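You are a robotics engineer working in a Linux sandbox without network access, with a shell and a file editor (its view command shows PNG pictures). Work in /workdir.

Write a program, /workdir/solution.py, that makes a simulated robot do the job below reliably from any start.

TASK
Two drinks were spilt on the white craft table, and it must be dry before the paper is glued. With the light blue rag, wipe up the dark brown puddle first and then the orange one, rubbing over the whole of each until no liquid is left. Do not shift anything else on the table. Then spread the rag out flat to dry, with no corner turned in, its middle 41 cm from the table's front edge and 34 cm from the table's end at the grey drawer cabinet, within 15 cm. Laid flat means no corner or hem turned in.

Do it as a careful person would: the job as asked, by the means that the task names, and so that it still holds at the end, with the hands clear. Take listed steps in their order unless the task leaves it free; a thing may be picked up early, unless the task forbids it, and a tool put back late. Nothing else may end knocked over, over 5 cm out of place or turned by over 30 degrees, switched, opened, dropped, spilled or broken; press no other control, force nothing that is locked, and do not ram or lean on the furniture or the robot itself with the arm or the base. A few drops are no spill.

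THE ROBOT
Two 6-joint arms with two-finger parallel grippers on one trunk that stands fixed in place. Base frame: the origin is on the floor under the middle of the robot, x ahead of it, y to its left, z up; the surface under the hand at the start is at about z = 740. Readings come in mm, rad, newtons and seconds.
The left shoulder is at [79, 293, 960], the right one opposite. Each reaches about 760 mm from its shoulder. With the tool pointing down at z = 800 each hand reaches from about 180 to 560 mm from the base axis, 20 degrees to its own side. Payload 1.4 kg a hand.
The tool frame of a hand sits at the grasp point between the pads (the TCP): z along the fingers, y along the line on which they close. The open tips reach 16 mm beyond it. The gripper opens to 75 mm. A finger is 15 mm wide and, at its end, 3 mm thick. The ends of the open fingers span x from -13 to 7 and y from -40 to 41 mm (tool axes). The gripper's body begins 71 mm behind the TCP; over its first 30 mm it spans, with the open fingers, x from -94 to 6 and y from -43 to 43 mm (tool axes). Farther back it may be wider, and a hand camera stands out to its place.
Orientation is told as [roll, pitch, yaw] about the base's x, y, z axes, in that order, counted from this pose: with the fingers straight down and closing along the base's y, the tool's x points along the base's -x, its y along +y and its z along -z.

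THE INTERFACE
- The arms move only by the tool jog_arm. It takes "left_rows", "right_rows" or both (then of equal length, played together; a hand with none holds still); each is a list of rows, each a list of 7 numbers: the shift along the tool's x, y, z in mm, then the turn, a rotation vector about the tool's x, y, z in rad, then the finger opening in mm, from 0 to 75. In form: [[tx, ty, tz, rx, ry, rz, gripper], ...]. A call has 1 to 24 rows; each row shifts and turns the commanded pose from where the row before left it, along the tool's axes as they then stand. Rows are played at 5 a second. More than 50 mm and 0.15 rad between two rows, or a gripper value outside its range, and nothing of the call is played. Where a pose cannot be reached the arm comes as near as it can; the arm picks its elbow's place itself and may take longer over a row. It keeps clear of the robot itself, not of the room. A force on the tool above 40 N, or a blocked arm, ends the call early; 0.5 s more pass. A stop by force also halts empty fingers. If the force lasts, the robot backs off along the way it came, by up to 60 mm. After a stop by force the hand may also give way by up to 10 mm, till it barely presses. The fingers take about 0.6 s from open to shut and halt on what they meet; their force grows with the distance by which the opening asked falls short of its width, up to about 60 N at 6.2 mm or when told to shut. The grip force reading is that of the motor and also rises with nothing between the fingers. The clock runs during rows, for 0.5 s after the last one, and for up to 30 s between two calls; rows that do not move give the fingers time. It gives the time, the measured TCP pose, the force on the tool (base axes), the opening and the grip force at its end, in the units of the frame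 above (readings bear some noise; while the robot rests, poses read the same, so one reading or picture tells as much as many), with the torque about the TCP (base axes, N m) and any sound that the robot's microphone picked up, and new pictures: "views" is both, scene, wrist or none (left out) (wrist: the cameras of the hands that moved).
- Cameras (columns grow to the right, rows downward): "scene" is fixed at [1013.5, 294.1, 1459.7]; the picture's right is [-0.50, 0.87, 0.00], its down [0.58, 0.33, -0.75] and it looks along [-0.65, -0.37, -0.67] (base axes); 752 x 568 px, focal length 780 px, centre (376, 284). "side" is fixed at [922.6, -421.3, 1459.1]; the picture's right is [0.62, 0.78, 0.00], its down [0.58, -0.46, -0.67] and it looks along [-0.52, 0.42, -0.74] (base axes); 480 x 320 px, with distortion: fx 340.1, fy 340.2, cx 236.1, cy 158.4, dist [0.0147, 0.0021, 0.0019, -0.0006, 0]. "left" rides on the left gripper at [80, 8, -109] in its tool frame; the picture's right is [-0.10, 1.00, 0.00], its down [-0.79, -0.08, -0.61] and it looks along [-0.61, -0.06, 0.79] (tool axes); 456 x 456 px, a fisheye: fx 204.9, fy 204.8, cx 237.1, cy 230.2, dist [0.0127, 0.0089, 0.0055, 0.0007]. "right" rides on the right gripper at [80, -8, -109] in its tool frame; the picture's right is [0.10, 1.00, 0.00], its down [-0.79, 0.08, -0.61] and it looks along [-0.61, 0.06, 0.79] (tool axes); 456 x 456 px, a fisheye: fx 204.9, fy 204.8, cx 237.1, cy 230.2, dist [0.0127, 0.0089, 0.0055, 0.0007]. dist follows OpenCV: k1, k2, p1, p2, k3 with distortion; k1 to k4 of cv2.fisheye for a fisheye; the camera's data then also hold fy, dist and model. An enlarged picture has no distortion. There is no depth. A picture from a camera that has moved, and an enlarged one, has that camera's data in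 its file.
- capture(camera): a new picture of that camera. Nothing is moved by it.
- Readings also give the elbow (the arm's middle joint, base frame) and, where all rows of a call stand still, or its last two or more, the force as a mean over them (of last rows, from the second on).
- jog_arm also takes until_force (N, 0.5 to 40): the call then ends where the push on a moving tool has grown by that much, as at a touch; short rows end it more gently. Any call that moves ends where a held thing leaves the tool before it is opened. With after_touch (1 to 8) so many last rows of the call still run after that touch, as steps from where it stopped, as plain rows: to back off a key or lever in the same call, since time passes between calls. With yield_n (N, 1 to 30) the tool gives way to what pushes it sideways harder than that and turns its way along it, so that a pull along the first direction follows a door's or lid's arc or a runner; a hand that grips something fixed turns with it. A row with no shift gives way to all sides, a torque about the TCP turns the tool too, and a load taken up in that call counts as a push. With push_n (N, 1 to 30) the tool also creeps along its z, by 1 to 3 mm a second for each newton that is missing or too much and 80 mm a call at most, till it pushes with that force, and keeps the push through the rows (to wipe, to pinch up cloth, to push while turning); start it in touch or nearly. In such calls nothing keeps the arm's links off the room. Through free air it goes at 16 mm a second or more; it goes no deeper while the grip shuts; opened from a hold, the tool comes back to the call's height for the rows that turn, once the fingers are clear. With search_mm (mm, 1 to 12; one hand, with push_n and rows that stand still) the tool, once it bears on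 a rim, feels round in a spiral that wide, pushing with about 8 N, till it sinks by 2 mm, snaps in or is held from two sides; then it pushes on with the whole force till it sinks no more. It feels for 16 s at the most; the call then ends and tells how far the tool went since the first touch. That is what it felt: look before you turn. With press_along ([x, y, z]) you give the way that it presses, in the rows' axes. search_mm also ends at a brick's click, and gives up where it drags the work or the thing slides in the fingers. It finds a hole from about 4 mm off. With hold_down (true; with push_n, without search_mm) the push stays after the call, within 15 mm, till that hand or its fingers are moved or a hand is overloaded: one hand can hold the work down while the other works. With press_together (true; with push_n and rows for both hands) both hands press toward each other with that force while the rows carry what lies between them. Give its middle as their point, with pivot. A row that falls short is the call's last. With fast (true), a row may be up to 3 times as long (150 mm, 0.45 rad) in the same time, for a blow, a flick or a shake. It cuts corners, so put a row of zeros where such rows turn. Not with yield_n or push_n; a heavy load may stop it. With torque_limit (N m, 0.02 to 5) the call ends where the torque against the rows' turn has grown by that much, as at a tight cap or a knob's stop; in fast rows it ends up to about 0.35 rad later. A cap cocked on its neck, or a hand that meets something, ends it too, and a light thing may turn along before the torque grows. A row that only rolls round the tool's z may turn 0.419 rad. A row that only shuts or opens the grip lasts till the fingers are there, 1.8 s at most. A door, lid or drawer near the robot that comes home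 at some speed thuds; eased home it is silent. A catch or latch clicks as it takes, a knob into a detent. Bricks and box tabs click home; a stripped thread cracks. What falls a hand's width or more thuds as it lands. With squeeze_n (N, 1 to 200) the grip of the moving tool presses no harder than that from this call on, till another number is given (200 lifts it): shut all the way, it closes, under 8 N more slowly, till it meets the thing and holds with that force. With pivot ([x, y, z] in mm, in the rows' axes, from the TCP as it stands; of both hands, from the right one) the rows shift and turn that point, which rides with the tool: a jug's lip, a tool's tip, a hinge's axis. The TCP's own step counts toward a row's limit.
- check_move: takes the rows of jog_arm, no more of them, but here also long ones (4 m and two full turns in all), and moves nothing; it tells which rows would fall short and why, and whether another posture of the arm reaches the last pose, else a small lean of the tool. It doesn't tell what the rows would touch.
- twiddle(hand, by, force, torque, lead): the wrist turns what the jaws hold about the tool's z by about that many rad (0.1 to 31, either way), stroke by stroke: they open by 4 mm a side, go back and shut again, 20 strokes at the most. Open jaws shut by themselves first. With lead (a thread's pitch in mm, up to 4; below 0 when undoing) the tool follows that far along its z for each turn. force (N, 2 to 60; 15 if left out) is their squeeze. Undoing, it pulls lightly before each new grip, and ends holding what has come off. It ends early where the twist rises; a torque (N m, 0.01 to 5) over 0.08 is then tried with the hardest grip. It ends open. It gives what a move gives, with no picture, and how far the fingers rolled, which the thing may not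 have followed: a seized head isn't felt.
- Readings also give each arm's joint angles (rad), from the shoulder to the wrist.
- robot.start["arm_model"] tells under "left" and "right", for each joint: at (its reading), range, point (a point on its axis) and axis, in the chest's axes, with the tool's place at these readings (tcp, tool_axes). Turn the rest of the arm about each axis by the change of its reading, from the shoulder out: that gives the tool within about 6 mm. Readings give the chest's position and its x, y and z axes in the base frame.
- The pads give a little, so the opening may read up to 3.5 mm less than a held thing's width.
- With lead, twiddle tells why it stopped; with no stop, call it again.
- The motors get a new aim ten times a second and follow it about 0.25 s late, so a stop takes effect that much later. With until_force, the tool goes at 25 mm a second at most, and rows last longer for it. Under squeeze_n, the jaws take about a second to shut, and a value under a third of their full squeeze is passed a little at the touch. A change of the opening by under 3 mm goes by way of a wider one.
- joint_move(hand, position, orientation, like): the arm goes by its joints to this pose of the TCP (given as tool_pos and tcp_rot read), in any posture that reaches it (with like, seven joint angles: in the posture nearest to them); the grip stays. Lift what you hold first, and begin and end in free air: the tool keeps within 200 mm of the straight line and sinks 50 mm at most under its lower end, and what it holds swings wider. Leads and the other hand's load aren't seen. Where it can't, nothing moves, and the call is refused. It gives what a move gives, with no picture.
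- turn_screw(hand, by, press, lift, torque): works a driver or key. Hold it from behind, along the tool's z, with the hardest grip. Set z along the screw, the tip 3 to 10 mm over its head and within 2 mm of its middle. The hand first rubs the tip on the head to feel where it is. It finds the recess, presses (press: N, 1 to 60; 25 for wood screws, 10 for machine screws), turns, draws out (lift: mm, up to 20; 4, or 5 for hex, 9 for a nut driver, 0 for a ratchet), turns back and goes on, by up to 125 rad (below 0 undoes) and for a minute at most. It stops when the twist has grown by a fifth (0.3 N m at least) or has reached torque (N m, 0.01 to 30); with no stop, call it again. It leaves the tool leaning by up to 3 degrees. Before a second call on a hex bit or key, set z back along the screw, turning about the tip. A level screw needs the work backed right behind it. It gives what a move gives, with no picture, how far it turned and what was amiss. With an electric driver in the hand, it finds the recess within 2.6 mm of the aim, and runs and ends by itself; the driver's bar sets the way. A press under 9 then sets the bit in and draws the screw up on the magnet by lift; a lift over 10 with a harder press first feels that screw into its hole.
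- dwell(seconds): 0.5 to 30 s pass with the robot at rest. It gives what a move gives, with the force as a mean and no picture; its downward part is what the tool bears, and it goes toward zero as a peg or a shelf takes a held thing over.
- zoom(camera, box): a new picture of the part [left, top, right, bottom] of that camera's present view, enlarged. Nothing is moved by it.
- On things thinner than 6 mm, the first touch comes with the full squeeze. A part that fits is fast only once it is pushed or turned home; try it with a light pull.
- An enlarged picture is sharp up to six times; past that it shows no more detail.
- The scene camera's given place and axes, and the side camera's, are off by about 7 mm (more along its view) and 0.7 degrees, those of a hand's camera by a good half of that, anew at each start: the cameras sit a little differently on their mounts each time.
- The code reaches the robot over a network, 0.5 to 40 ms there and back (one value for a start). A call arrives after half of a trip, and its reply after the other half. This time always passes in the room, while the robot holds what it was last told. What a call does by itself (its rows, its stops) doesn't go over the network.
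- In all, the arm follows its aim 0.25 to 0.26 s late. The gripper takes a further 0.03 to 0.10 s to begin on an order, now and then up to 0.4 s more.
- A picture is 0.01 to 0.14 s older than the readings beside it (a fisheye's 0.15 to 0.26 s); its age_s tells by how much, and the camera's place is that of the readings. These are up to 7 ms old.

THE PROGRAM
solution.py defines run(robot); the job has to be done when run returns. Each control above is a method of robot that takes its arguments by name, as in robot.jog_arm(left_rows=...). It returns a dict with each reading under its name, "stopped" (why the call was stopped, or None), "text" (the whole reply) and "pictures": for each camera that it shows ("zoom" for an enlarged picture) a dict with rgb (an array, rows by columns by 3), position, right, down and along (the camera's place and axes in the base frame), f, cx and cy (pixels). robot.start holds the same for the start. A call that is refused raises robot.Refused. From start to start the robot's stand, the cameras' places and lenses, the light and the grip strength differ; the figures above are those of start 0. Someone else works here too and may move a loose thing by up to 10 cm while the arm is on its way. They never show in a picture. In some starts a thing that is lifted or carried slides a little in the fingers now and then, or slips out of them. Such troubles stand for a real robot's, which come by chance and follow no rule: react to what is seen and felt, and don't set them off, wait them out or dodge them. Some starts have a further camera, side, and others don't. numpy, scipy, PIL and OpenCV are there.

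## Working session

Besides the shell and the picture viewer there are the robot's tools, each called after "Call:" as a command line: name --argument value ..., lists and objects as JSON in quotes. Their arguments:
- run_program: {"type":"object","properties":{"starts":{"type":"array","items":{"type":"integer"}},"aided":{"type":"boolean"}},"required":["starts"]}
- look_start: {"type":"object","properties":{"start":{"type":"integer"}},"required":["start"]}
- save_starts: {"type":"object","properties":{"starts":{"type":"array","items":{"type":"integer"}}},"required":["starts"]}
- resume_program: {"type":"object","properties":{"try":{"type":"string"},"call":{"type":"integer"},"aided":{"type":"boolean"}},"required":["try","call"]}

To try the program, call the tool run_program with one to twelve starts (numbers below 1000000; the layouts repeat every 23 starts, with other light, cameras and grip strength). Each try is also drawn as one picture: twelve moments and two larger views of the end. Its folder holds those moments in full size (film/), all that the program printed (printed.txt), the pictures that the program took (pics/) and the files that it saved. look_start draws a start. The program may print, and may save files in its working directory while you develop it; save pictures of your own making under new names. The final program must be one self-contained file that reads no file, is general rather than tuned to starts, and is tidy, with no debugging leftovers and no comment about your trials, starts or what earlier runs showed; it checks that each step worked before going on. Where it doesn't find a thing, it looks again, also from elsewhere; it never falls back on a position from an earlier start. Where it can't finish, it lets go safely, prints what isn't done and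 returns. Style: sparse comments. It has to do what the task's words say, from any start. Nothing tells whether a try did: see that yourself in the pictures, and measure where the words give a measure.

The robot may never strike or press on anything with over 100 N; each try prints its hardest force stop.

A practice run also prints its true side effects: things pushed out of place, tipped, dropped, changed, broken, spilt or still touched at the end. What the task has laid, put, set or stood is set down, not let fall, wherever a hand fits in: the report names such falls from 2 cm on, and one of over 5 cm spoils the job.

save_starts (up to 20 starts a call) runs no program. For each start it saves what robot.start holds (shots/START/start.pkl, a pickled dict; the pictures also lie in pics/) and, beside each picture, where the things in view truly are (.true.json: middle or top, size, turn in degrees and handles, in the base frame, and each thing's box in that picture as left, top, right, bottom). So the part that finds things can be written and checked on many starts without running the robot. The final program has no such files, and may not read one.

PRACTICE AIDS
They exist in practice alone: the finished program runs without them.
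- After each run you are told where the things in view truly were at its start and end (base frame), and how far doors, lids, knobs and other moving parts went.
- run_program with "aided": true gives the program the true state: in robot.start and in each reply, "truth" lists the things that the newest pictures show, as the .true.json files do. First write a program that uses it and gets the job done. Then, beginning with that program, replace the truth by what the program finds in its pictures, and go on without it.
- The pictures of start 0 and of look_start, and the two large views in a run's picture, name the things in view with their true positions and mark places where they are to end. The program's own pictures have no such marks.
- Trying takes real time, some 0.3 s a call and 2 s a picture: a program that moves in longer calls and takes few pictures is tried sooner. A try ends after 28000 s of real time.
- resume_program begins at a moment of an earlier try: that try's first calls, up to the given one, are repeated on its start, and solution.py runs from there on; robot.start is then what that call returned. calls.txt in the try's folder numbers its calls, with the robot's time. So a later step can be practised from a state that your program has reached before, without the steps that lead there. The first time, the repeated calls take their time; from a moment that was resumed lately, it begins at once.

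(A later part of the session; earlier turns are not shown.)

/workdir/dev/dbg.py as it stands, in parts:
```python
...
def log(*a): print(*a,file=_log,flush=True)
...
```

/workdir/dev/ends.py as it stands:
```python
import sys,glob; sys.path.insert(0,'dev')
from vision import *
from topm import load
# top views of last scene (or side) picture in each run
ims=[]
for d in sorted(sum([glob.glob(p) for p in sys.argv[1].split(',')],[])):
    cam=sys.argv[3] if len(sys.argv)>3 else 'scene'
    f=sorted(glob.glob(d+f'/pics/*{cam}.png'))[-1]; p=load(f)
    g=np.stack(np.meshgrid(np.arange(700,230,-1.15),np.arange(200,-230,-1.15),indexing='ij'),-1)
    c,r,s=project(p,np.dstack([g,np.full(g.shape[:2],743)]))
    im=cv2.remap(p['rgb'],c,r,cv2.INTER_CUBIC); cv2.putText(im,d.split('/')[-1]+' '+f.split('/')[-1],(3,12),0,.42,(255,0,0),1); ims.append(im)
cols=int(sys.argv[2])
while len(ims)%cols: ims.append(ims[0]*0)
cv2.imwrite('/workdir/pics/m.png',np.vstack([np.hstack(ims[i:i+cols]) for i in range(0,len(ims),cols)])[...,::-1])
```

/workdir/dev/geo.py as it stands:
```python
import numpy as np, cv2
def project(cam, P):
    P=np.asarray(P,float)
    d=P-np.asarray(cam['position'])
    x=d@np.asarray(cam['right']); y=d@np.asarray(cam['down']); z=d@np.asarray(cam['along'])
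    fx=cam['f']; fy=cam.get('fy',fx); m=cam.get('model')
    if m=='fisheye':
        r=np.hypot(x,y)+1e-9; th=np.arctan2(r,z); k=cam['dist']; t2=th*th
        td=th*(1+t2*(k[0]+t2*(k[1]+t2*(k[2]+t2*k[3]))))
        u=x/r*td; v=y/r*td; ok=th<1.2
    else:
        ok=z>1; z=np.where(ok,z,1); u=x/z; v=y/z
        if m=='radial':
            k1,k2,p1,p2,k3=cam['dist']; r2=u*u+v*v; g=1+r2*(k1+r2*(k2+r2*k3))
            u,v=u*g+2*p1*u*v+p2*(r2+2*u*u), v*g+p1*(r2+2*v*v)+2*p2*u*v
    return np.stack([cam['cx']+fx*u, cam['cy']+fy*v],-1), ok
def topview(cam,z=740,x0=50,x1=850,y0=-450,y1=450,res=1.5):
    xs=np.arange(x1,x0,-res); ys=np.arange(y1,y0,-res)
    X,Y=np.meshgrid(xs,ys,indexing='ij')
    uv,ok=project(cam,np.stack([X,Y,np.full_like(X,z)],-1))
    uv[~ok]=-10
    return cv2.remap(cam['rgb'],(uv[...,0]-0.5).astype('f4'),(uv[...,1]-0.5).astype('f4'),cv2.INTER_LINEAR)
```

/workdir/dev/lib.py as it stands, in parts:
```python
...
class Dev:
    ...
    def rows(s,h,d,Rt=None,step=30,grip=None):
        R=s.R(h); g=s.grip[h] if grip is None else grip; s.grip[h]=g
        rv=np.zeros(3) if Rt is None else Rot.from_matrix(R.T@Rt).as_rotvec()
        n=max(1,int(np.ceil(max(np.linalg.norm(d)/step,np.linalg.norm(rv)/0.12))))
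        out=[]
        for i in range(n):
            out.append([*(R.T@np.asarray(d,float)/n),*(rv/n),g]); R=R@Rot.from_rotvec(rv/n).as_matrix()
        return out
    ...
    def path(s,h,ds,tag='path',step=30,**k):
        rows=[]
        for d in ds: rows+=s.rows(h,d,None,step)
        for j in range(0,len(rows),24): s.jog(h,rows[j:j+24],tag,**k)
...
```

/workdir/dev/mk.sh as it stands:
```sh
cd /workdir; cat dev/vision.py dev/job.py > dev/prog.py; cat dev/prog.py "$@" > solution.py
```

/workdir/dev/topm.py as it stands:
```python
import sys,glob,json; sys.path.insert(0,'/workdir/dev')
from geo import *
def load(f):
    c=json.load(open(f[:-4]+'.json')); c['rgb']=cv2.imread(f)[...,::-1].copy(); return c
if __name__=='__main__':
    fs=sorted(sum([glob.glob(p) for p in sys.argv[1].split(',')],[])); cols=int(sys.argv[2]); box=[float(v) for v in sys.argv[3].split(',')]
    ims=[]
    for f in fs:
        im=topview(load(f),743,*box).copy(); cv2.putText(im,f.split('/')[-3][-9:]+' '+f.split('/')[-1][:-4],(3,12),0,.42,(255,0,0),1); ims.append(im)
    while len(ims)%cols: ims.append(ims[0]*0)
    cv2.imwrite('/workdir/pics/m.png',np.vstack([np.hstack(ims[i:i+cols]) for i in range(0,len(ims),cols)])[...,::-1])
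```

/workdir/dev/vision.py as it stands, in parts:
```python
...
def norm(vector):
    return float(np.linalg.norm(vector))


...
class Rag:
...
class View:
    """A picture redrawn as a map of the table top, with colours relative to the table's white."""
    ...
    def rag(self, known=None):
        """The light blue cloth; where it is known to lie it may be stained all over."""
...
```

Call:
run_program --starts '[6,31008,112,113,114,115,116,117,118,119,5000,5001]' --aided true

```text
start 6: the program ran to its end; ended at 265 s after 203 calls; force stops 0; side effects: none; picture: runs/022_start6/film.png
truly, at the start (base frame, mm): blue rag middle [539.0, 216.0, 743.0]; left of the table top [585.0, -30.0, 740.0], turned -90.0 degrees
truly, at the end (base frame, mm): blue rag middle [538.0, -52.0, 743.0]; left of the table top [585.0, -30.0, 740.0], turned -90.0 degrees; decoupage glue lid middle [533.0, -552.0, 832.0], turned -110.0 degrees; decoupage glue jar middle [533.0, -552.0, 788.0], turned -110.0 degrees
Both puddles are wiped up and the rag lies flat at its place.

start 31008: the program ran to its end; ended at 220 s after 178 calls; force stops 0; side effects: none; picture: runs/022_start31008/film.png
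truly, at the start (base frame, mm): blue rag middle [489.0, 266.0, 743.0]; left of the table top [535.0, 20.0, 740.0], turned -90.0 degrees
truly, at the end (base frame, mm): blue rag middle [561.0, 54.0, 743.0]; left of the table top [535.0, 20.0, 740.0], turned -90.0 degrees; decoupage glue lid middle [483.0, -502.0, 832.0], turned -110.0 degrees; decoupage glue jar middle [483.0, -502.0, 788.0], turned -110.0 degrees; long gingham paper middle [639.0, -382.0, 745.0]; house-shaped wooden box middle [542.0, -589.0, 758.0], turned -130.0 degrees; red house plaque middle [539.0, -593.0, 749.0], turned -130.0 degrees; pine shelf block middle [662.0, 275.0, 749.0], turned -94.0 degrees
truly, parts that move: brayer roller turns from 0 (shut) to 360 (open) degrees: -0.3 at the start, -0.3 to -0.3 on the way, -0.3 at the end
Both puddles are wiped up and the rag lies flat at its place.

start 112: the program ran to its end; ended at 199 s after 163 calls; force stops 0; side effects: none; picture: runs/022_start112/film.png
truly, at the start (base frame, mm): blue rag middle [489.0, 216.0, 743.0]; left of the table top [535.0, -30.0, 740.0], turned -90.0 degrees; pine shelf block middle [662.0, 225.0, 749.0], turned -94.0 degrees
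truly, at the end (base frame, mm): blue rag middle [521.0, -48.0, 743.0]; left of the table top [535.0, -30.0, 740.0], turned -90.0 degrees; decoupage glue lid middle [483.0, -552.0, 832.0], turned -110.0 degrees; decoupage glue jar middle [483.0, -552.0, 788.0], turned -110.0 degrees; long gingham paper middle [639.0, -432.0, 745.0]; pine shelf block middle [662.0, 225.0, 749.0], turned -94.0 degrees
truly, parts that move: brayer roller turns from 0 (shut) to 360 (open) degrees: -0.3 at the start, -0.3 to -0.3 on the way, -0.3 at the end
Both puddles are wiped up and the rag lies flat at its place.

start 113: the program ran to its end; ended at 204 s after 165 calls; force stops 0; side effects: none; picture: runs/022_start113/film.png
truly, at the start (base frame, mm): blue rag middle [489.0, 216.0, 743.0]; left of the table top [535.0, -30.0, 740.0], turned -90.0 degrees; pine shelf block middle [662.0, 225.0, 749.0], turned -94.0 degrees
truly, at the end (base frame, mm): blue rag middle [544.0, -46.0, 743.0]; left of the table top [535.0, -30.0, 740.0], turned -90.0 degrees; decoupage glue lid middle [483.0, -552.0, 832.0], turned -110.0 degrees; decoupage glue jar middle [483.0, -552.0, 788.0], turned -110.0 degrees; long gingham paper middle [639.0, -432.0, 745.0]; pine shelf block middle [662.0, 225.0, 749.0], turned -94.0 degrees
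truly, parts that move: brayer roller turns from 0 (shut) to 360 (open) degrees: -0.3 at the start, -0.3 to -0.3 on the way, -0.3 at the end
Both puddles are wiped up and the rag lies flat at its place.

start 114: the program ran to its end; ended at 200 s after 159 calls; force stops 0; side effects: none; picture: runs/022_start114/film.png
truly, at the start (base frame, mm): blue rag middle [489.0, 216.0, 743.0]; left of the table top [535.0, -30.0, 740.0], turned -90.0 degrees; pine shelf block middle [662.0, 225.0, 749.0], turned -94.0 degrees
truly, at the end (base frame, mm): blue rag middle [548.0, -50.0, 743.0]; left of the table top [535.0, -30.0, 740.0], turned -90.0 degrees; decoupage glue lid middle [483.0, -552.0, 832.0], turned -110.0 degrees; decoupage glue jar middle [483.0, -552.0, 788.0], turned -110.0 degrees; long gingham paper middle [639.0, -432.0, 745.0]; pine shelf block middle [662.0, 225.0, 749.0], turned -94.0 degrees
truly, parts that move: brayer roller turns from 0 (shut) to 360 (open) degrees: -0.3 at the start, -0.3 to -0.3 on the way, -0.3 at the end
Both puddles are wiped up and the rag lies flat at its place.

start 115: the program ran to its end; ended at 228 s after 180 calls; force stops 0; side effects: none; picture: runs/022_start115/film.png
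truly, at the start (base frame, mm): blue rag middle [539.0, 216.0, 743.0]; left of the table top [585.0, -30.0, 740.0], turned -90.0 degrees
truly, at the end (base frame, mm): blue rag middle [559.0, -46.0, 743.0]; left of the table top [585.0, -30.0, 740.0], turned -90.0 degrees; decoupage glue lid middle [533.0, -552.0, 832.0], turned -110.0 degrees; decoupage glue jar middle [533.0, -552.0, 788.0], turned -110.0 degrees
truly, parts that move: brayer roller turns from 0 (shut) to 360 (open) degrees: -0.3 at the start, -0.3 to -0.3 on the way, -0.3 at the end
Both puddles are wiped up and the rag lies flat at its place.

start 116: the program ran to its end; ended at 227 s after 175 calls; force stops 0; side effects: none; picture: runs/022_start116/film.png
truly, at the start (base frame, mm): blue rag middle [489.0, 266.0, 743.0]; left of the table top [535.0, 20.0, 740.0], turned -90.0 degrees; pine shelf block middle [662.0, 275.0, 749.0], turned -94.0 degrees
truly, at the end (base frame, mm): blue rag middle [541.0, -55.0, 743.0]; left of the table top [535.0, 20.0, 740.0], turned -90.0 degrees; decoupage glue lid middle [483.0, -502.0, 832.0], turned -110.0 degrees; decoupage glue jar middle [483.0, -502.0, 788.0], turned -110.0 degrees; long gingham paper middle [639.0, -382.0, 745.0]; house-shaped wooden box middle [542.0, -589.0, 758.0], turned -130.0 degrees; red house plaque middle [539.0, -593.0, 749.0], turned -130.0 degrees; pine shelf block middle [662.0, 275.0, 749.0], turned -94.0 degrees
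truly, parts that move: brayer roller turns from 0 (shut) to 360 (open) degrees: -0.3 at the start, -0.3 to -0.3 on the way, -0.3 at the end
Both puddles are wiped up and the rag lies flat at its place.

start 117: the program ran to its end; ended at 201 s after 150 calls; force stops 0; side effects: none; picture: runs/022_start117/film.png
truly, at the start (base frame, mm): blue rag middle [489.0, 216.0, 743.0]; left of the table top [535.0, -30.0, 740.0], turned -90.0 degrees; pine shelf block middle [662.0, 225.0, 749.0], turned -94.0 degrees
truly, at the end (base frame, mm): blue rag middle [546.0, -19.0, 743.0]; left of the table top [535.0, -30.0, 740.0], turned -90.0 degrees; decoupage glue lid middle [483.0, -552.0, 832.0], turned -110.0 degrees; decoupage glue jar middle [483.0, -552.0, 788.0], turned -110.0 degrees; long gingham paper middle [639.0, -432.0, 745.0]; pine shelf block middle [662.0, 225.0, 749.0], turned -94.0 degrees
truly, parts that move: brayer roller turns from 0 (shut) to 360 (open) degrees: -0.3 at the start, -0.3 to -0.3 on the way, -0.3 at the end
Both puddles are wiped up and the rag lies flat at its place.

start 118: the program ran to its end; ended at 206 s after 164 calls; force stops 0; side effects: none; picture: runs/022_start118/film.png
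truly, at the start (base frame, mm): blue rag middle [539.0, 216.0, 743.0]; left of the table top [585.0, -30.0, 740.0], turned -90.0 degrees
truly, at the end (base frame, mm): blue rag middle [571.0, -82.0, 743.0]; left of the table top [585.0, -30.0, 740.0], turned -90.0 degrees; decoupage glue lid middle [533.0, -552.0, 832.0], turned -110.0 degrees; decoupage glue jar middle [533.0, -552.0, 788.0], turned -110.0 degrees
truly, parts that move: brayer roller turns from 0 (shut) to 360 (open) degrees: -0.3 at the start, -0.3 to -0.3 on the way, -0.3 at the end
Both puddles are wiped up and the rag lies flat at its place.

start 119: the program ran to its end; ended at 199 s after 159 calls; force stops 0; side effects: none; picture: runs/022_start119/film.png
truly, at the start (base frame, mm): blue rag middle [489.0, 266.0, 743.0]; left of the table top [535.0, 20.0, 740.0], turned -90.0 degrees; pine shelf block middle [662.0, 275.0, 749.0], turned -94.0 degrees
truly, at the end (base frame, mm): blue rag middle [538.0, 56.0, 743.0]; left of the table top [535.0, 20.0, 740.0], turned -90.0 degrees; decoupage glue lid middle [483.0, -502.0, 832.0], turned -110.0 degrees; decoupage glue jar middle [483.0, -502.0, 788.0], turned -110.0 degrees; long gingham paper middle [639.0, -382.0, 745.0]; pine shelf block middle [662.0, 275.0, 749.0], turned -94.0 degrees; house-shaped wooden box middle [542.0, -589.0, 758.0], turned -130.0 degrees; red house plaque middle [539.0, -593.0, 749.0], turned -130.0 degrees
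truly, parts that move: brayer roller turns from 0 (shut) to 360 (open) degrees: -0.3 at the start, -0.3 to -0.3 on the way, -0.3 at the end
Both puddles are wiped up and the rag lies flat at its place.

start 5000: the program ran to its end; ended at 223 s after 186 calls; force stops 0; side effects: none; picture: runs/022_start5000/film.png
truly, at the start (base frame, mm): blue rag middle [539.0, 216.0, 743.0]; left of the table top [585.0, -30.0, 740.0], turned -90.0 degrees
truly, at the end (base frame, mm): blue rag middle [553.0, -42.0, 743.0]; left of the table top [585.0, -30.0, 740.0], turned -90.0 degrees; decoupage glue lid middle [533.0, -552.0, 832.0], turned -110.0 degrees; decoupage glue jar middle [533.0, -552.0, 788.0], turned -110.0 degrees
truly, parts that move: brayer roller turns from 0 (shut) to 360 (open) degrees: -0.3 at the start, -0.3 to -0.3 on the way, -0.3 at the end
Both puddles are wiped up and the rag lies flat at its place.

start 5001: the program ran to its end; ended at 219 s after 176 calls; force stops 0; side effects: none; picture: runs/022_start5001/film.png
truly, at the start (base frame, mm): blue rag middle [489.0, 266.0, 743.0]; left of the table top [535.0, 20.0, 740.0], turned -90.0 degrees; pine shelf block middle [662.0, 275.0, 749.0], turned -94.0 degrees; decoupage glue lid middle [483.0, -502.0, 832.0], turned -110.0 degrees; decoupage glue jar middle [483.0, -502.0, 788.0], turned -110.0 degrees
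truly, at the end (base frame, mm): blue rag middle [549.0, 25.0, 743.0]; left of the table top [535.0, 20.0, 740.0], turned -90.0 degrees; decoupage glue lid middle [483.0, -502.0, 832.0], turned -110.0 degrees; decoupage glue jar middle [483.0, -502.0, 788.0], turned -110.0 degrees; long gingham paper middle [639.0, -382.0, 745.0]; house-shaped wooden box middle [542.0, -589.0, 758.0], turned -130.0 degrees; red house plaque middle [539.0, -593.0, 749.0], turned -130.0 degrees; pine shelf block middle [662.0, 275.0, 749.0], turned -94.0 degrees
truly, parts that move: brayer roller turns from 0 (shut) to 360 (open) degrees: -0.3 at the start, -0.3 to -0.3 on the way, -0.3 at the end
Both puddles are wiped up and the rag lies flat at its place.
```

```bash
cd /workdir; grep -H -E 'STOPPED|REACH|look_again|smooth|is_flat.*False|leftover.*-> \[|press.*False' runs/022*/log.txt | grep -v look_again | cut -c6-190; for d in runs/022*; do grep '   true' $d/log.txt | tail -1; done; grep -h survey runs/022*/log.txt | sed -E 's/\[\(.*\)\]//' | cut -c1-100; grep -h is_flat runs/022*/log.txt | cut -c1-120; python3 dev/ends.py 'runs/022*' 4; sh dev/mk.sh; sed -n '295,420p' solution.py
```

```text
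022_start5001/log.txt:REACH left hand out of reach, approached as far as the arm can: row 8 (row 8: the arm would meet the robot's body; short by 3.0 mm and 0.0 rad)
          true [521.0, -48.0, 743.0] top 749.0 sides [144. 144. 147. 145.] z [743. 743. 743. 745.]
          true [544.0, -46.0, 743.0] top 748.0 sides [145. 146. 146. 145.] z [743. 743. 743. 745.]
          true [548.0, -50.0, 743.0] top 748.0 sides [145. 147. 142. 145.] z [743. 743. 743. 745.]
          true [559.0, -46.0, 743.0] top 747.0 sides [146. 147. 145. 139.] z [743. 743. 743. 745.]
          true [541.0, -55.0, 743.0] top 745.0 sides [147. 146. 142. 141.] z [744. 743. 743. 745.]
          true [546.0, -19.0, 743.0] top 746.0 sides [140. 147. 146. 146.] z [746. 744. 743. 743.]
          true [571.0, -82.0, 743.0] top 751.0 sides [144. 146. 141. 147.] z [745. 744. 743. 743.]
          true [538.0, 56.0, 743.0] top 747.0 sides [139. 141. 145. 143.] z [743. 743. 743. 745.]
          true [561.0, 54.0, 743.0] top 759.0 sides [144. 130. 140. 146.] z [745. 744. 743. 743.]
          true [553.0, -42.0, 743.0] top 745.0 sides [138. 146. 147. 143.] z [744. 744. 743. 743.]
          true [549.0, 25.0, 743.0] top 756.0 sides [144. 138. 140. 147.] z [745. 743. 743. 743.]
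          true [538.0, -52.0, 743.0] top 745.0 sides [143. 146. 146. 145.] z [744. 743. 743. 743.]
   6.0 survey() -> None place=[571. -44.]  flat=237 longest=167
   5.8 survey() -> None place=[573. -35.]  flat=234 longest=166
   4.9 survey() -> None place=[579. -36.]  flat=227 longest=168
   5.8 survey() -> None place=[592. -40.]  flat=224 longest=163
   5.6 survey() -> None place=[577.  14.]  flat=235 longest=168
   4.9 survey() -> None place=[562. -23.]  flat=235 longest=166
   5.8 survey() -> None place=[578. -45.]  flat=232 longest=165
   5.6 survey() -> None place=[571.  37.]  flat=245 longest=172
   6.4 survey() -> None place=[577.  31.]  flat=235 longest=170
   6.0 survey() -> None place=[588. -28.]  flat=232 longest=163
   6.1 survey() -> None place=[575.  13.]  flat=234 longest=165
   5.7 survey() -> None place=[579. -57.]  flat=234 longest=165
 198.5 is_flat() -> True Rag c=[530. -41.] s=[152. 147.] a=-14 A=231 b=1.72 cr=0 W
 204.1 is_flat() -> True Rag c=[556. -49.] s=[150. 148.] a=-27 A=225 b=2.03 cr=8 W
 200.4 is_flat() -> True Rag c=[552. -55.] s=[146. 151.] a=-3 A=218 b=1.74 cr=0 W
 228.2 is_flat() -> True Rag c=[564. -48.] s=[149. 150.] a=-11 A=214 b=1.58 cr=4 W
 227.4 is_flat() -> True Rag c=[555. -62.] s=[153. 153.] a=37 A=226 b=1.76 cr=0 W
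 200.8 is_flat() -> True Rag c=[543. -18.] s=[152. 151.] a=18 A=226 b=1.65 cr=0 W
 205.8 is_flat() -> True Rag c=[580. -74.] s=[150. 148.] a=5 A=224 b=1.71 cr=88 W
 199.4 is_flat() -> True Rag c=[526.  59.] s=[153. 145.] a=-13 A=224 b=1.60 cr=0 W
 219.8 is_flat() -> True Rag c=[574.  56.] s=[148. 142.] a=15 A=208 b=2.01 cr=296 W
 222.9 is_flat() -> True Rag c=[557. -37.] s=[148. 151.] a=4 A=220 b=1.65 cr=0 W
 219.1 is_flat() -> True Rag c=[559.  19.] s=[150. 142.] a=7 A=216 b=2.15 cr=208 W
 265.1 is_flat() -> True Rag c=[548. -45.] s=[152. 151.] a=-25 A=227 b=1.81 cr=0 W


def frame(pose):
    """TCP position and tool axes of a pose (fingertip x, y, z, roll, pitch, yaw)."""
    axes = Rotation.from_euler("xyz", pose[3:]).as_matrix() @ TOOL_DOWN
    return pose[:3] - axes @ TIP, axes


class Arm:
    def __init__(self, robot, hand):
        self.robot, self.hand, self.reading = robot, hand, robot.start
        model = robot.start["arm_model"][hand]
        joints, chest = np.array(model["point"]), robot.start["chest position"]
        self.base = joints[0, :2] + chest[:2]
        self.shoulder = np.array([norm(joints[1, :2] - joints[0, :2]), joints[1, 2] + chest[2]])
        self.length = norm(joints[3] - joints[1]) + norm(joints[4] - joints[3])
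        self.wrist = TOOL_DOWN @ (np.array(model["tool_axes"]) @ (joints[4] - model["tcp"]) - TIP)
        self.aim = self.pose()
        self.lean = np.zeros(2)
        self.missed = []
        self.parked = False

    def pose(self):
        angles = np.array(self.reading[f"{self.hand}_tcp_rot"], float)
        axes = Rotation.from_euler("xyz", angles).as_matrix() @ TOOL_DOWN
        return np.concatenate([self.reading[f"{self.hand}_tool_pos"] + axes @ TIP, angles])

    def tilt_for(self, point, yaw, height=HOVER_Z):
        """The least outward tilt of the fingers with which they reach a point."""
        tilts = np.arange(0, MAX_TILT + 0.01, 0.025)
        ahead = self.wrist[0] * np.cos(tilts) - self.wrist[2] * np.sin(tilts)
        up = self.wrist[0] * np.sin(tilts) + self.wrist[2] * np.cos(tilts)
        out = np.linalg.norm(point - self.base + ahead[:, None] * heading(yaw), axis=1)
        fits = np.hypot(out - self.shoulder[0], height + up - self.shoulder[1]) < 0.96 * self.length
        return float(tilts[fits.argmax()]) if fits.any() else np.inf

    def may_go(self, point):
        across = -np.sign(self.base[1]) * point[1]
        return point[0] > NEAREST_X - 25 and across < 130 and all(norm(point - spot) > 40 for spot in self.missed)

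    def follow(self, poses, pressing=False):
        """Play the steps between successive poses; False if the robot stopped early."""
        frames = [frame(pose) for pose in poses]
        rows = [np.r_[axes.T @ (end - start), Rotation.from_matrix(axes.T @ turned).as_rotvec(), OPENING].tolist()
                for (start, axes), (end, turned) in zip(frames, frames[1:])]
        self.parked = False
        for first in range(0, len(rows), 24):
            options = {"push_n": PUSH_N, "press_along": (-frames[first][1][2]).tolist()} if pressing else {}
            self.reading = self.robot.jog_arm(**{f"{self.hand}_rows": rows[first:first + 24]}, **options)
            if self.reading["stopped"]:
                self.aim = self.pose()
                return False
        self.aim = np.concatenate([self.pose()[:3], poses[-1][3:]])
        return True

    def move(self, point, height, yaw, tilt, step=40.0):
        goal = np.array([*point, height, self.lean @ heading(yaw), -tilt, yaw])
        for _ in range(3):
            way = goal - self.pose()
            count = int(max(norm(way[:3]) / step, np.abs(way[3:]).sum() / 0.14)) + 1
            self.follow(np.linspace(self.pose(), goal, count + 1))
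            if norm(goal[:3] - self.pose()[:3]) < 15:
                return True
        return False

    def lift(self):
        height = HOVER_Z + 20 - self.aim[2]
        if height > 15:
            self.follow(np.linspace(self.aim, self.aim + [0, 0, height, 0, 0, 0], 6))

    def park(self):
        if not self.parked:
            self.lift()
            self.parked = self.move(self.base * [1, 1.1] + [270, 0], PARK_Z, -0.5 * np.sign(self.base[1]), 0.3)

    def look_at(self, point):
        """Hold the hand's camera above a point, as near as the arm gets."""
        yaw = bearing(point - self.base)
        while self.tilt_for(point, yaw, LOOK_Z) > 0.45:
            point = point - 10 * heading(yaw)
        self.lift()
        self.move(point, LOOK_Z, yaw, max(0.25, self.tilt_for(point, yaw, LOOK_Z)))

    def hover(self, point, yaw):
        arrived = self.move(point, HOVER_Z, yaw, min(self.tilt_for(point, yaw), MAX_TILT))
        if not arrived:
            self.missed.append(point)
        return arrived

    def press(self, point, yaw):
        """Set the fingertips down; False if they come to rest on something else than the table."""
        if self.move(point, TABLE_Z + 20, yaw, min(self.tilt_for(point, yaw), MAX_TILT), step=15):
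            for _ in range(4):
                height = self.aim[2]
                self.follow([self.aim] * 5, pressing=True)
                if height - self.aim[2] < 4 and self.aim[2] < TABLE_Z + 15:
                    break
            if self.aim[2] < TABLE_Z + 25:
                return True
        self.missed.append(point)
        return False

    def slide(self, points):
        """Draw the pressing fingertips through points of the table."""
        roll, yaw, poses = self.aim[3], self.aim[5], [self.aim]
        for point in np.maximum(points, [NEAREST_X, -np.inf]):
            count = int(norm(point - poses[-1][:2]) / 18) + 1
            for spot in np.linspace(poses[-1][:2], point, count + 1)[1:]:
                pitch = np.clip(-min(self.tilt_for(spot, yaw), MAX_TILT), poses[-1][4] - 0.1, poses[-1][4] + 0.1)
                poses.append(np.array([*spot, self.aim[2], roll, pitch, yaw]))
        return self.follow(poses, pressing=True)

    def level(self, way, swing):
        """A drawn rag swings in behind the fingertip that bears harder: lean the hand onto the other one."""
        if abs(swing) < 0.7:
            self.lean = np.clip(self.lean - 0.08 * swing * way, -0.08, 0.08)


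@dataclass
class Stroke:
    arm: Arm
    yaw: float
    grip: np.ndarray
    shift: np.ndarray
    effort: float
```

View /workdir/pics/m.png

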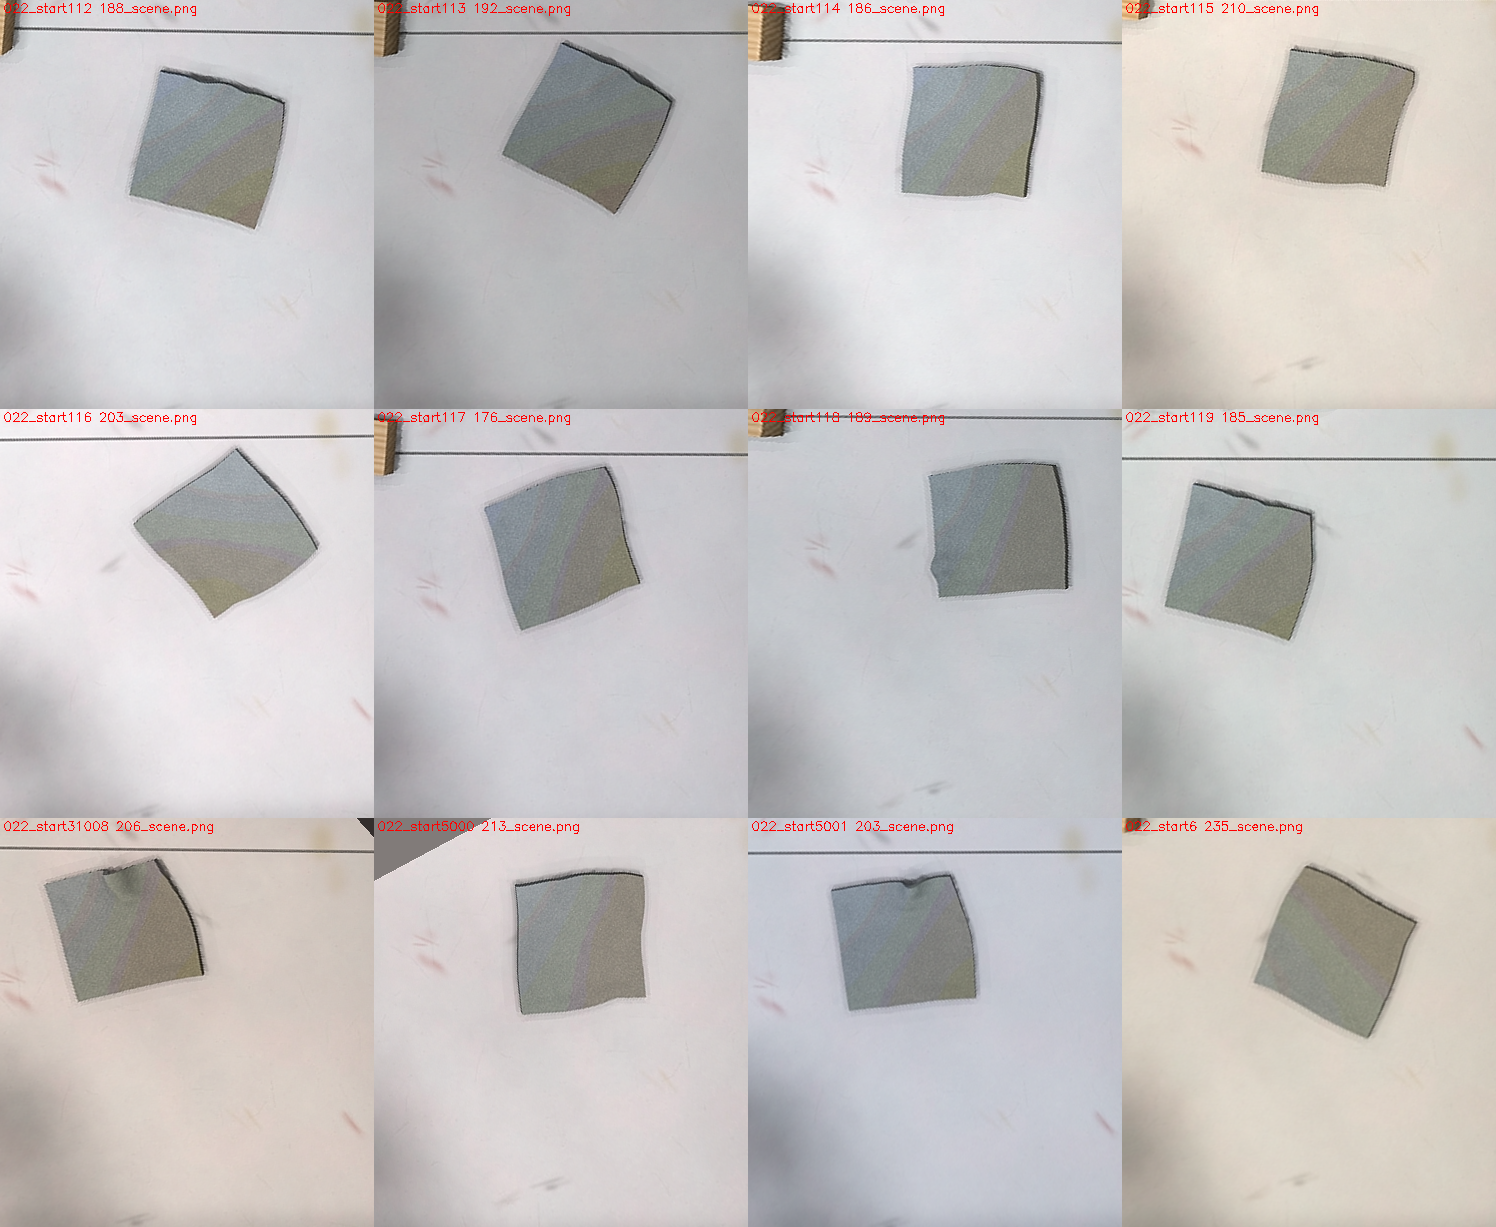

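```bash
cd /workdir && cat > dev/puck.py <<'EOF'
import sys,glob,re,numpy as np
R=[]
for d in sorted(sum([glob.glob(p) for p in sys.argv[1].split(',')],[])):
    th=None; top=746; rows=[]; wet=False
    for l in open(d+'/log.txt'):
        m=re.search(r'true .* top (\S+) sides \[(.*?)\]',l)
        if m: top=float(m[1]); smin=min(float(x) for x in m[2].split())
        m=re.search(r'take_hold\((\w+) yaw=(\S+) grip=\[(.*?)\] shift=\[(.*?)\] e=([\d.]+).*True',l)
        if m: th=(m[1],float(m[2]),np.array(m[4].split(),float),float(m[5]),top)
        m=re.search(r' draw\((.*?)\) -> \w+ Rag',l)
        if m and th:
            w=lambda a:(a+45)%90-45
            a=np.degrees(np.arctan2(th[2][1],th[2][0])-th[1]); a=(a+90)%180-90
            weave=re.search(r',(\d\d)$',m[1]) is not None
            rows.append([abs(a),weave,th[4],top,np.linalg.norm(th[2]),th[3],0,len(rows),smin]); th=None
    if rows and 'Both' in open(d+'/printed.txt').read(): rows[-1][6]=1
    if rows and rows[-1][6] and rows[-1][3]>749: print(d,np.round(rows[-2],1).tolist(),np.round(rows[-1],1).tolist())
    R+=rows
R=np.array(R); R=R[R[:,7]>2]
for name,S in(('all',R[(R[:,1]==0)]),('final',R[R[:,6]==1])):
    print(name)
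    for lo,hi in((0,10),(10,20),(20,28),(28,36),(36,60)):
        s=S[(S[:,0]>=lo)&(S[:,0]<hi)]
        if len(s): print(' mis',lo,hi,'n',len(s),'top>749: %.2f'%(s[:,3]>749).mean(),'>753: %.2f'%(s[:,3]>753).mean(),'max',s[:,3].max(),'min side',s[:,8].min())
s=R[(R[:,1]==0)&(R[:,2]>750)]; print('puckered before',[(int(r[0]),int(r[2]),int(r[3]),int(r[4])) for r in s])
EOF
python3 dev/puck.py 'runs/01[2-8]*,runs/02[02]*' 2>&1 | tail -40 || true
```

```text
runs/012_start1 [48.2, 0.0, 750.0, 748.0, 185.0, 0.2, 0.0, 9.0, 139.0] [34.2, 0.0, 748.0, 751.0, 174.8, 0.7, 1.0, 10.0, 144.0]
runs/016_start103 [1.7, 0.0, 747.0, 757.0, 140.8, 0.0, 0.0, 9.0, 131.0] [19.6, 0.0, 757.0, 750.0, 297.1, 0.6, 1.0, 10.0, 142.0]
Traceback (most recent call last):
  File "/workdir/dev/puck.py", line 5, in <module>
    for l in open(d+'/log.txt'):
             ~~~~^^^^^^^^^^^^^^
FileNotFoundError: [Errno 2] No such file or directory: 'runs/017_start104/log.txt'
```

```bash
cd /workdir && python3 dev/puck.py 'runs/01[2568]*,runs/02[02]*' 2>&1 | tail -40; grep -v -E 'level|press' runs/022_start5001/log.txt | tail -12 | cut -c1-150;  grep -v -E 'level|press' runs/022_start31008/log.txt | tail -12 | cut -c1-150
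```

```text
runs/012_start1 [48.2, 0.0, 750.0, 748.0, 185.0, 0.2, 0.0, 9.0, 139.0] [34.2, 0.0, 748.0, 751.0, 174.8, 0.7, 1.0, 10.0, 144.0]
runs/016_start103 [1.7, 0.0, 747.0, 757.0, 140.8, 0.0, 0.0, 9.0, 131.0] [19.6, 0.0, 757.0, 750.0, 297.1, 0.6, 1.0, 10.0, 142.0]
runs/020_start110 [0.3, 0.0, 746.0, 746.0, 130.6, 0.0, 0.0, 11.0, 145.0] [37.6, 0.0, 746.0, 751.0, 250.7, 0.8, 1.0, 12.0, 137.0]
runs/020_start31005 [7.1, 0.0, 753.0, 746.0, 225.3, 0.3, 0.0, 11.0, 144.0] [66.6, 0.0, 746.0, 756.0, 133.4, 1.3, 1.0, 12.0, 137.0]
runs/022_start118 [4.3, 0.0, 748.0, 751.0, 137.9, 0.0, 0.0, 9.0, 143.0] [50.4, 0.0, 751.0, 751.0, 269.0, 0.9, 1.0, 10.0, 141.0]
runs/022_start31008 [27.9, 0.0, 745.0, 746.0, 185.2, 0.2, 0.0, 11.0, 144.0] [61.4, 0.0, 745.0, 752.0, 184.0, 1.4, 1.0, 12.0, 116.0]
runs/022_start5001 [34.8, 0.0, 747.0, 745.0, 205.1, 0.6, 0.0, 11.0, 143.0] [54.1, 0.0, 745.0, 756.0, 119.3, 1.2, 1.0, 12.0, 138.0]
all
 mis 0 10 n 229 top>749: 0.10 >753: 0.05 max 758.0 min side 125.0
 mis 10 20 n 63 top>749: 0.08 >753: 0.02 max 756.0 min side 126.0
 mis 20 28 n 53 top>749: 0.06 >753: 0.02 max 757.0 min side 136.0
 mis 28 36 n 26 top>749: 0.15 >753: 0.00 max 751.0 min side 140.0
 mis 36 60 n 22 top>749: 0.27 >753: 0.05 max 756.0 min side 137.0
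final
 mis 0 10 n 6 top>749: 0.00 >753: 0.00 max 748.0 min side 140.0
 mis 10 20 n 17 top>749: 0.06 >753: 0.00 max 750.0 min side 136.0
 mis 20 28 n 11 top>749: 0.00 >753: 0.00 max 749.0 min side 140.0
 mis 28 36 n 9 top>749: 0.11 >753: 0.00 max 751.0 min side 140.0
 mis 36 60 n 10 top>749: 0.30 >753: 0.10 max 756.0 min side 137.0
puckered before [(12, 755, 746, 189), (6, 755, 745, 170), (60, 755, 747, 27), (20, 751, 746, 222), (22, 754, 745, 256), (5, 751, 757, 136), (19, 757, 750, 297), (9, 755, 752, 193), (9, 754, 751, 121), (51, 751, 747, 57), (8, 751, 745, 142), (21, 751, 747, 206), (8, 753, 755, 107), (18, 755, 746, 57), (2, 765, 746, 176), (7, 754, 748, 99), (8, 753, 758, 137), (7, 753, 746, 225), (39, 751, 751, 38), (2, 756, 747, 134), (5, 751, 749, 170), (9, 755, 755, 131), (19, 755, 756, 50), (0, 757, 749, 155), (50, 751, 751, 269), (19, 751, 750, 267)]
 179.7 look_again() -> None 
free 6611.36 6613.2
 193.0 take_hold(right yaw=1.63 grip=[ 390. -163.] shift=[107. 175.] e=0.56) -> True 
 196.1 slide([[503, 22]]) -> True pose=[505.  19. 752.] [-0.04 -0.38  1.64]
          true [468.0, -59.0, 743.0] top 745.0 sides [146. 143. 147. 146.] z [743. 743. 743. 745.]
 197.7 draw([480, -40]) -> True Rag c=[473. -32.] s=[162. 151.] a=3 A=246 b=1.62 cr=1372 
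          true [470.0, -60.0, 743.0] top 745.0 sides [146. 147. 147. 145.] z [744. 743. 743. 745.]
 210.6 take_hold(left yaw=0.02 grip=[527. -50.] shift=[68. 98.] e=1.20) -> True 
 212.9 slide([[601, 58]]) -> True pose=[612.  43. 752.] [-0.04 -0.63  0.04]
          true [549.0, 25.0, 743.0] top 756.0 sides [144. 138. 140. 147.] z [745. 743. 743. 743.]
 214.5 draw([545, 23]) -> True Rag c=[561.  14.] s=[157. 155.] a=9 A=247 b=1.85 cr=3464 
 219.1 is_flat() -> True Rag c=[559.  19.] s=[150. 142.] a=7 A=216 b=2.15 cr=208 W
          true [354.0, -239.0, 743.0] top 745.0 sides [147. 146. 145. 143.] z [744. 743. 743. 745.]
 191.1 take_hold(right yaw=1.52 grip=[ 372. -177.] shift=[ 95. 159.] e=0.18) -> True 
 194.0 slide([[473, -7]]) -> True pose=[467. -18. 747.] [-0.02 -0.12  1.52]
          true [442.0, -86.0, 743.0] top 746.0 sides [146. 144. 147. 145.] z [743. 743. 743. 745.]
 195.5 draw([450, -70]) -> True Rag c=[442. -71.] s=[154. 151.] a=-4 A=236 b=1.72 cr=464 W
          true [445.0, -88.0, 743.0] top 745.0 sides [145. 146. 147. 145.] z [744. 743. 743. 745.]
 210.7 take_hold(left yaw=-0.05 grip=[515. -92.] shift=[ 96. 157.] e=1.41) -> True 
 213.8 slide([[617, 75]]) -> True pose=[633.  64. 757.] [-0.06 -0.66 -0.02]
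          true [557.0, 56.0, 743.0] top 752.0 sides [116. 134. 137. 146.] z [743. 744. 743. 743.]
 215.3 draw([557, 51]) -> True Rag c=[570.  41.] s=[169. 169.] a=19 A=296 b=2.45 cr=4576 
          true [561.0, 54.0, 743.0] top 759.0 sides [144. 130. 140. 146.] z [745. 744. 743. 743.]
 219.8 is_flat() -> True Rag c=[574.  56.] s=[148. 142.] a=15 A=208 b=2.01 cr=296 W
```

```bash
cd /workdir && cat > dev/t7.py <<'EOF'
import sys,glob,re; sys.path.insert(0,'dev')
from vision import *
from topm import load
from multiprocessing import Pool
def one(d):
    if 'Both' not in open(d+'/printed.txt').read(): return None
    l=[x for x in open(d+'/log.txt') if '   true' in x][-1]
    m=re.search(r'true \[(.*?)\] top (\S+) sides \[(.*?)\]',l); c=np.array(m[1].split(','),float)[:2]
    z=sorted(glob.glob(d+'/pics/*zoom.png'))[-1]; o=[]
    for cam in('scene','side'):
        f=sorted(glob.glob(d+f'/pics/*{cam}.png'))[-1]
        r=f>z and View(load(f)).rag(Rag(np.array([[-75,-75],[75,-75],[75,75],[-75,75.]])+c,None,True,0,165))
        o.append((int(r.creased),round(r.area/100)) if r else None)
    return float(m[2]),min(float(x) for x in m[3].split()),o,d[5:]
R=[x for x in Pool(2).map(one,sum([glob.glob(p) for p in sys.argv[1].split(',')],[])) if x]
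R.sort(key=lambda r:-r[0])
for r in R:
    if r[0]>747 or any(o and o[0]>60 for o in r[2]): print(r)
print(len(R))
EOF
python3 dev/t7.py 'runs/01[2568]*,runs/02[02]*'
```

```text
multiprocessing.pool.RemoteTraceback: 
"""
Traceback (most recent call last):
  File "/workdir/dev/t7.py", line 9, in one
    z=sorted(glob.glob(d+'/pics/*zoom.png'))[-1]; o=[]
      ~~~~~~~~~~~~~~~~~~~~~~~~~~~~~~~~~~~~~~^^^^
IndexError: list index out of range
"""

The above exception was the direct cause of the following exception:

Traceback (most recent call last):
  File "/workdir/dev/t7.py", line 15, in <module>
    R=[x for x in Pool(2).map(one,sum([glob.glob(p) for p in sys.argv[1].split(',')],[])) if x]
                  ~~~~~~~~~~~^^^^^^^^^^^^^^^^^^^^^^^^^^^^^^^^^^^^^^^^^^^^^^^^^^^^^^^^^^^^
IndexError: list index out of range
```

```bash
cd /workdir && python3 dev/t7.py 'runs/01[568]*,runs/02[02]*'
```

```text
(759.0, 130.0, [(296, 208), (456, 206)], '022_start31008')
(756.0, 137.0, [(40, 207), (188, 217)], '020_start31005')
(756.0, 138.0, [(208, 216), (28, 212)], '022_start5001')
(751.0, 137.0, [(16, 213), (12, 220)], '020_start110')
(751.0, 141.0, [(0, 222), (88, 224)], '022_start118')
(750.0, 142.0, [(0, 216), (16, 206)], '016_start103')
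(749.0, 143.0, [(0, 227), (88, 224)], '020_start106')
(749.0, 144.0, [(0, 231), (40, 225)], '022_start112')
(748.0, 143.0, [(0, 219), None], '016_start105')
(748.0, 145.0, [None, None], '016_start22')
(748.0, 142.0, [(12, 221), None], '016_start20')
(748.0, 140.0, [(48, 220), None], '015_start4')
(748.0, 142.0, [(0, 218), None], '022_start114')
(748.0, 145.0, [(8, 225), None], '022_start113')
(745.0, 143.0, [(0, 225), (100, 235)], '015_start12')
(745.0, 142.0, [(0, 225), (116, 234)], '018_start12')
51
```

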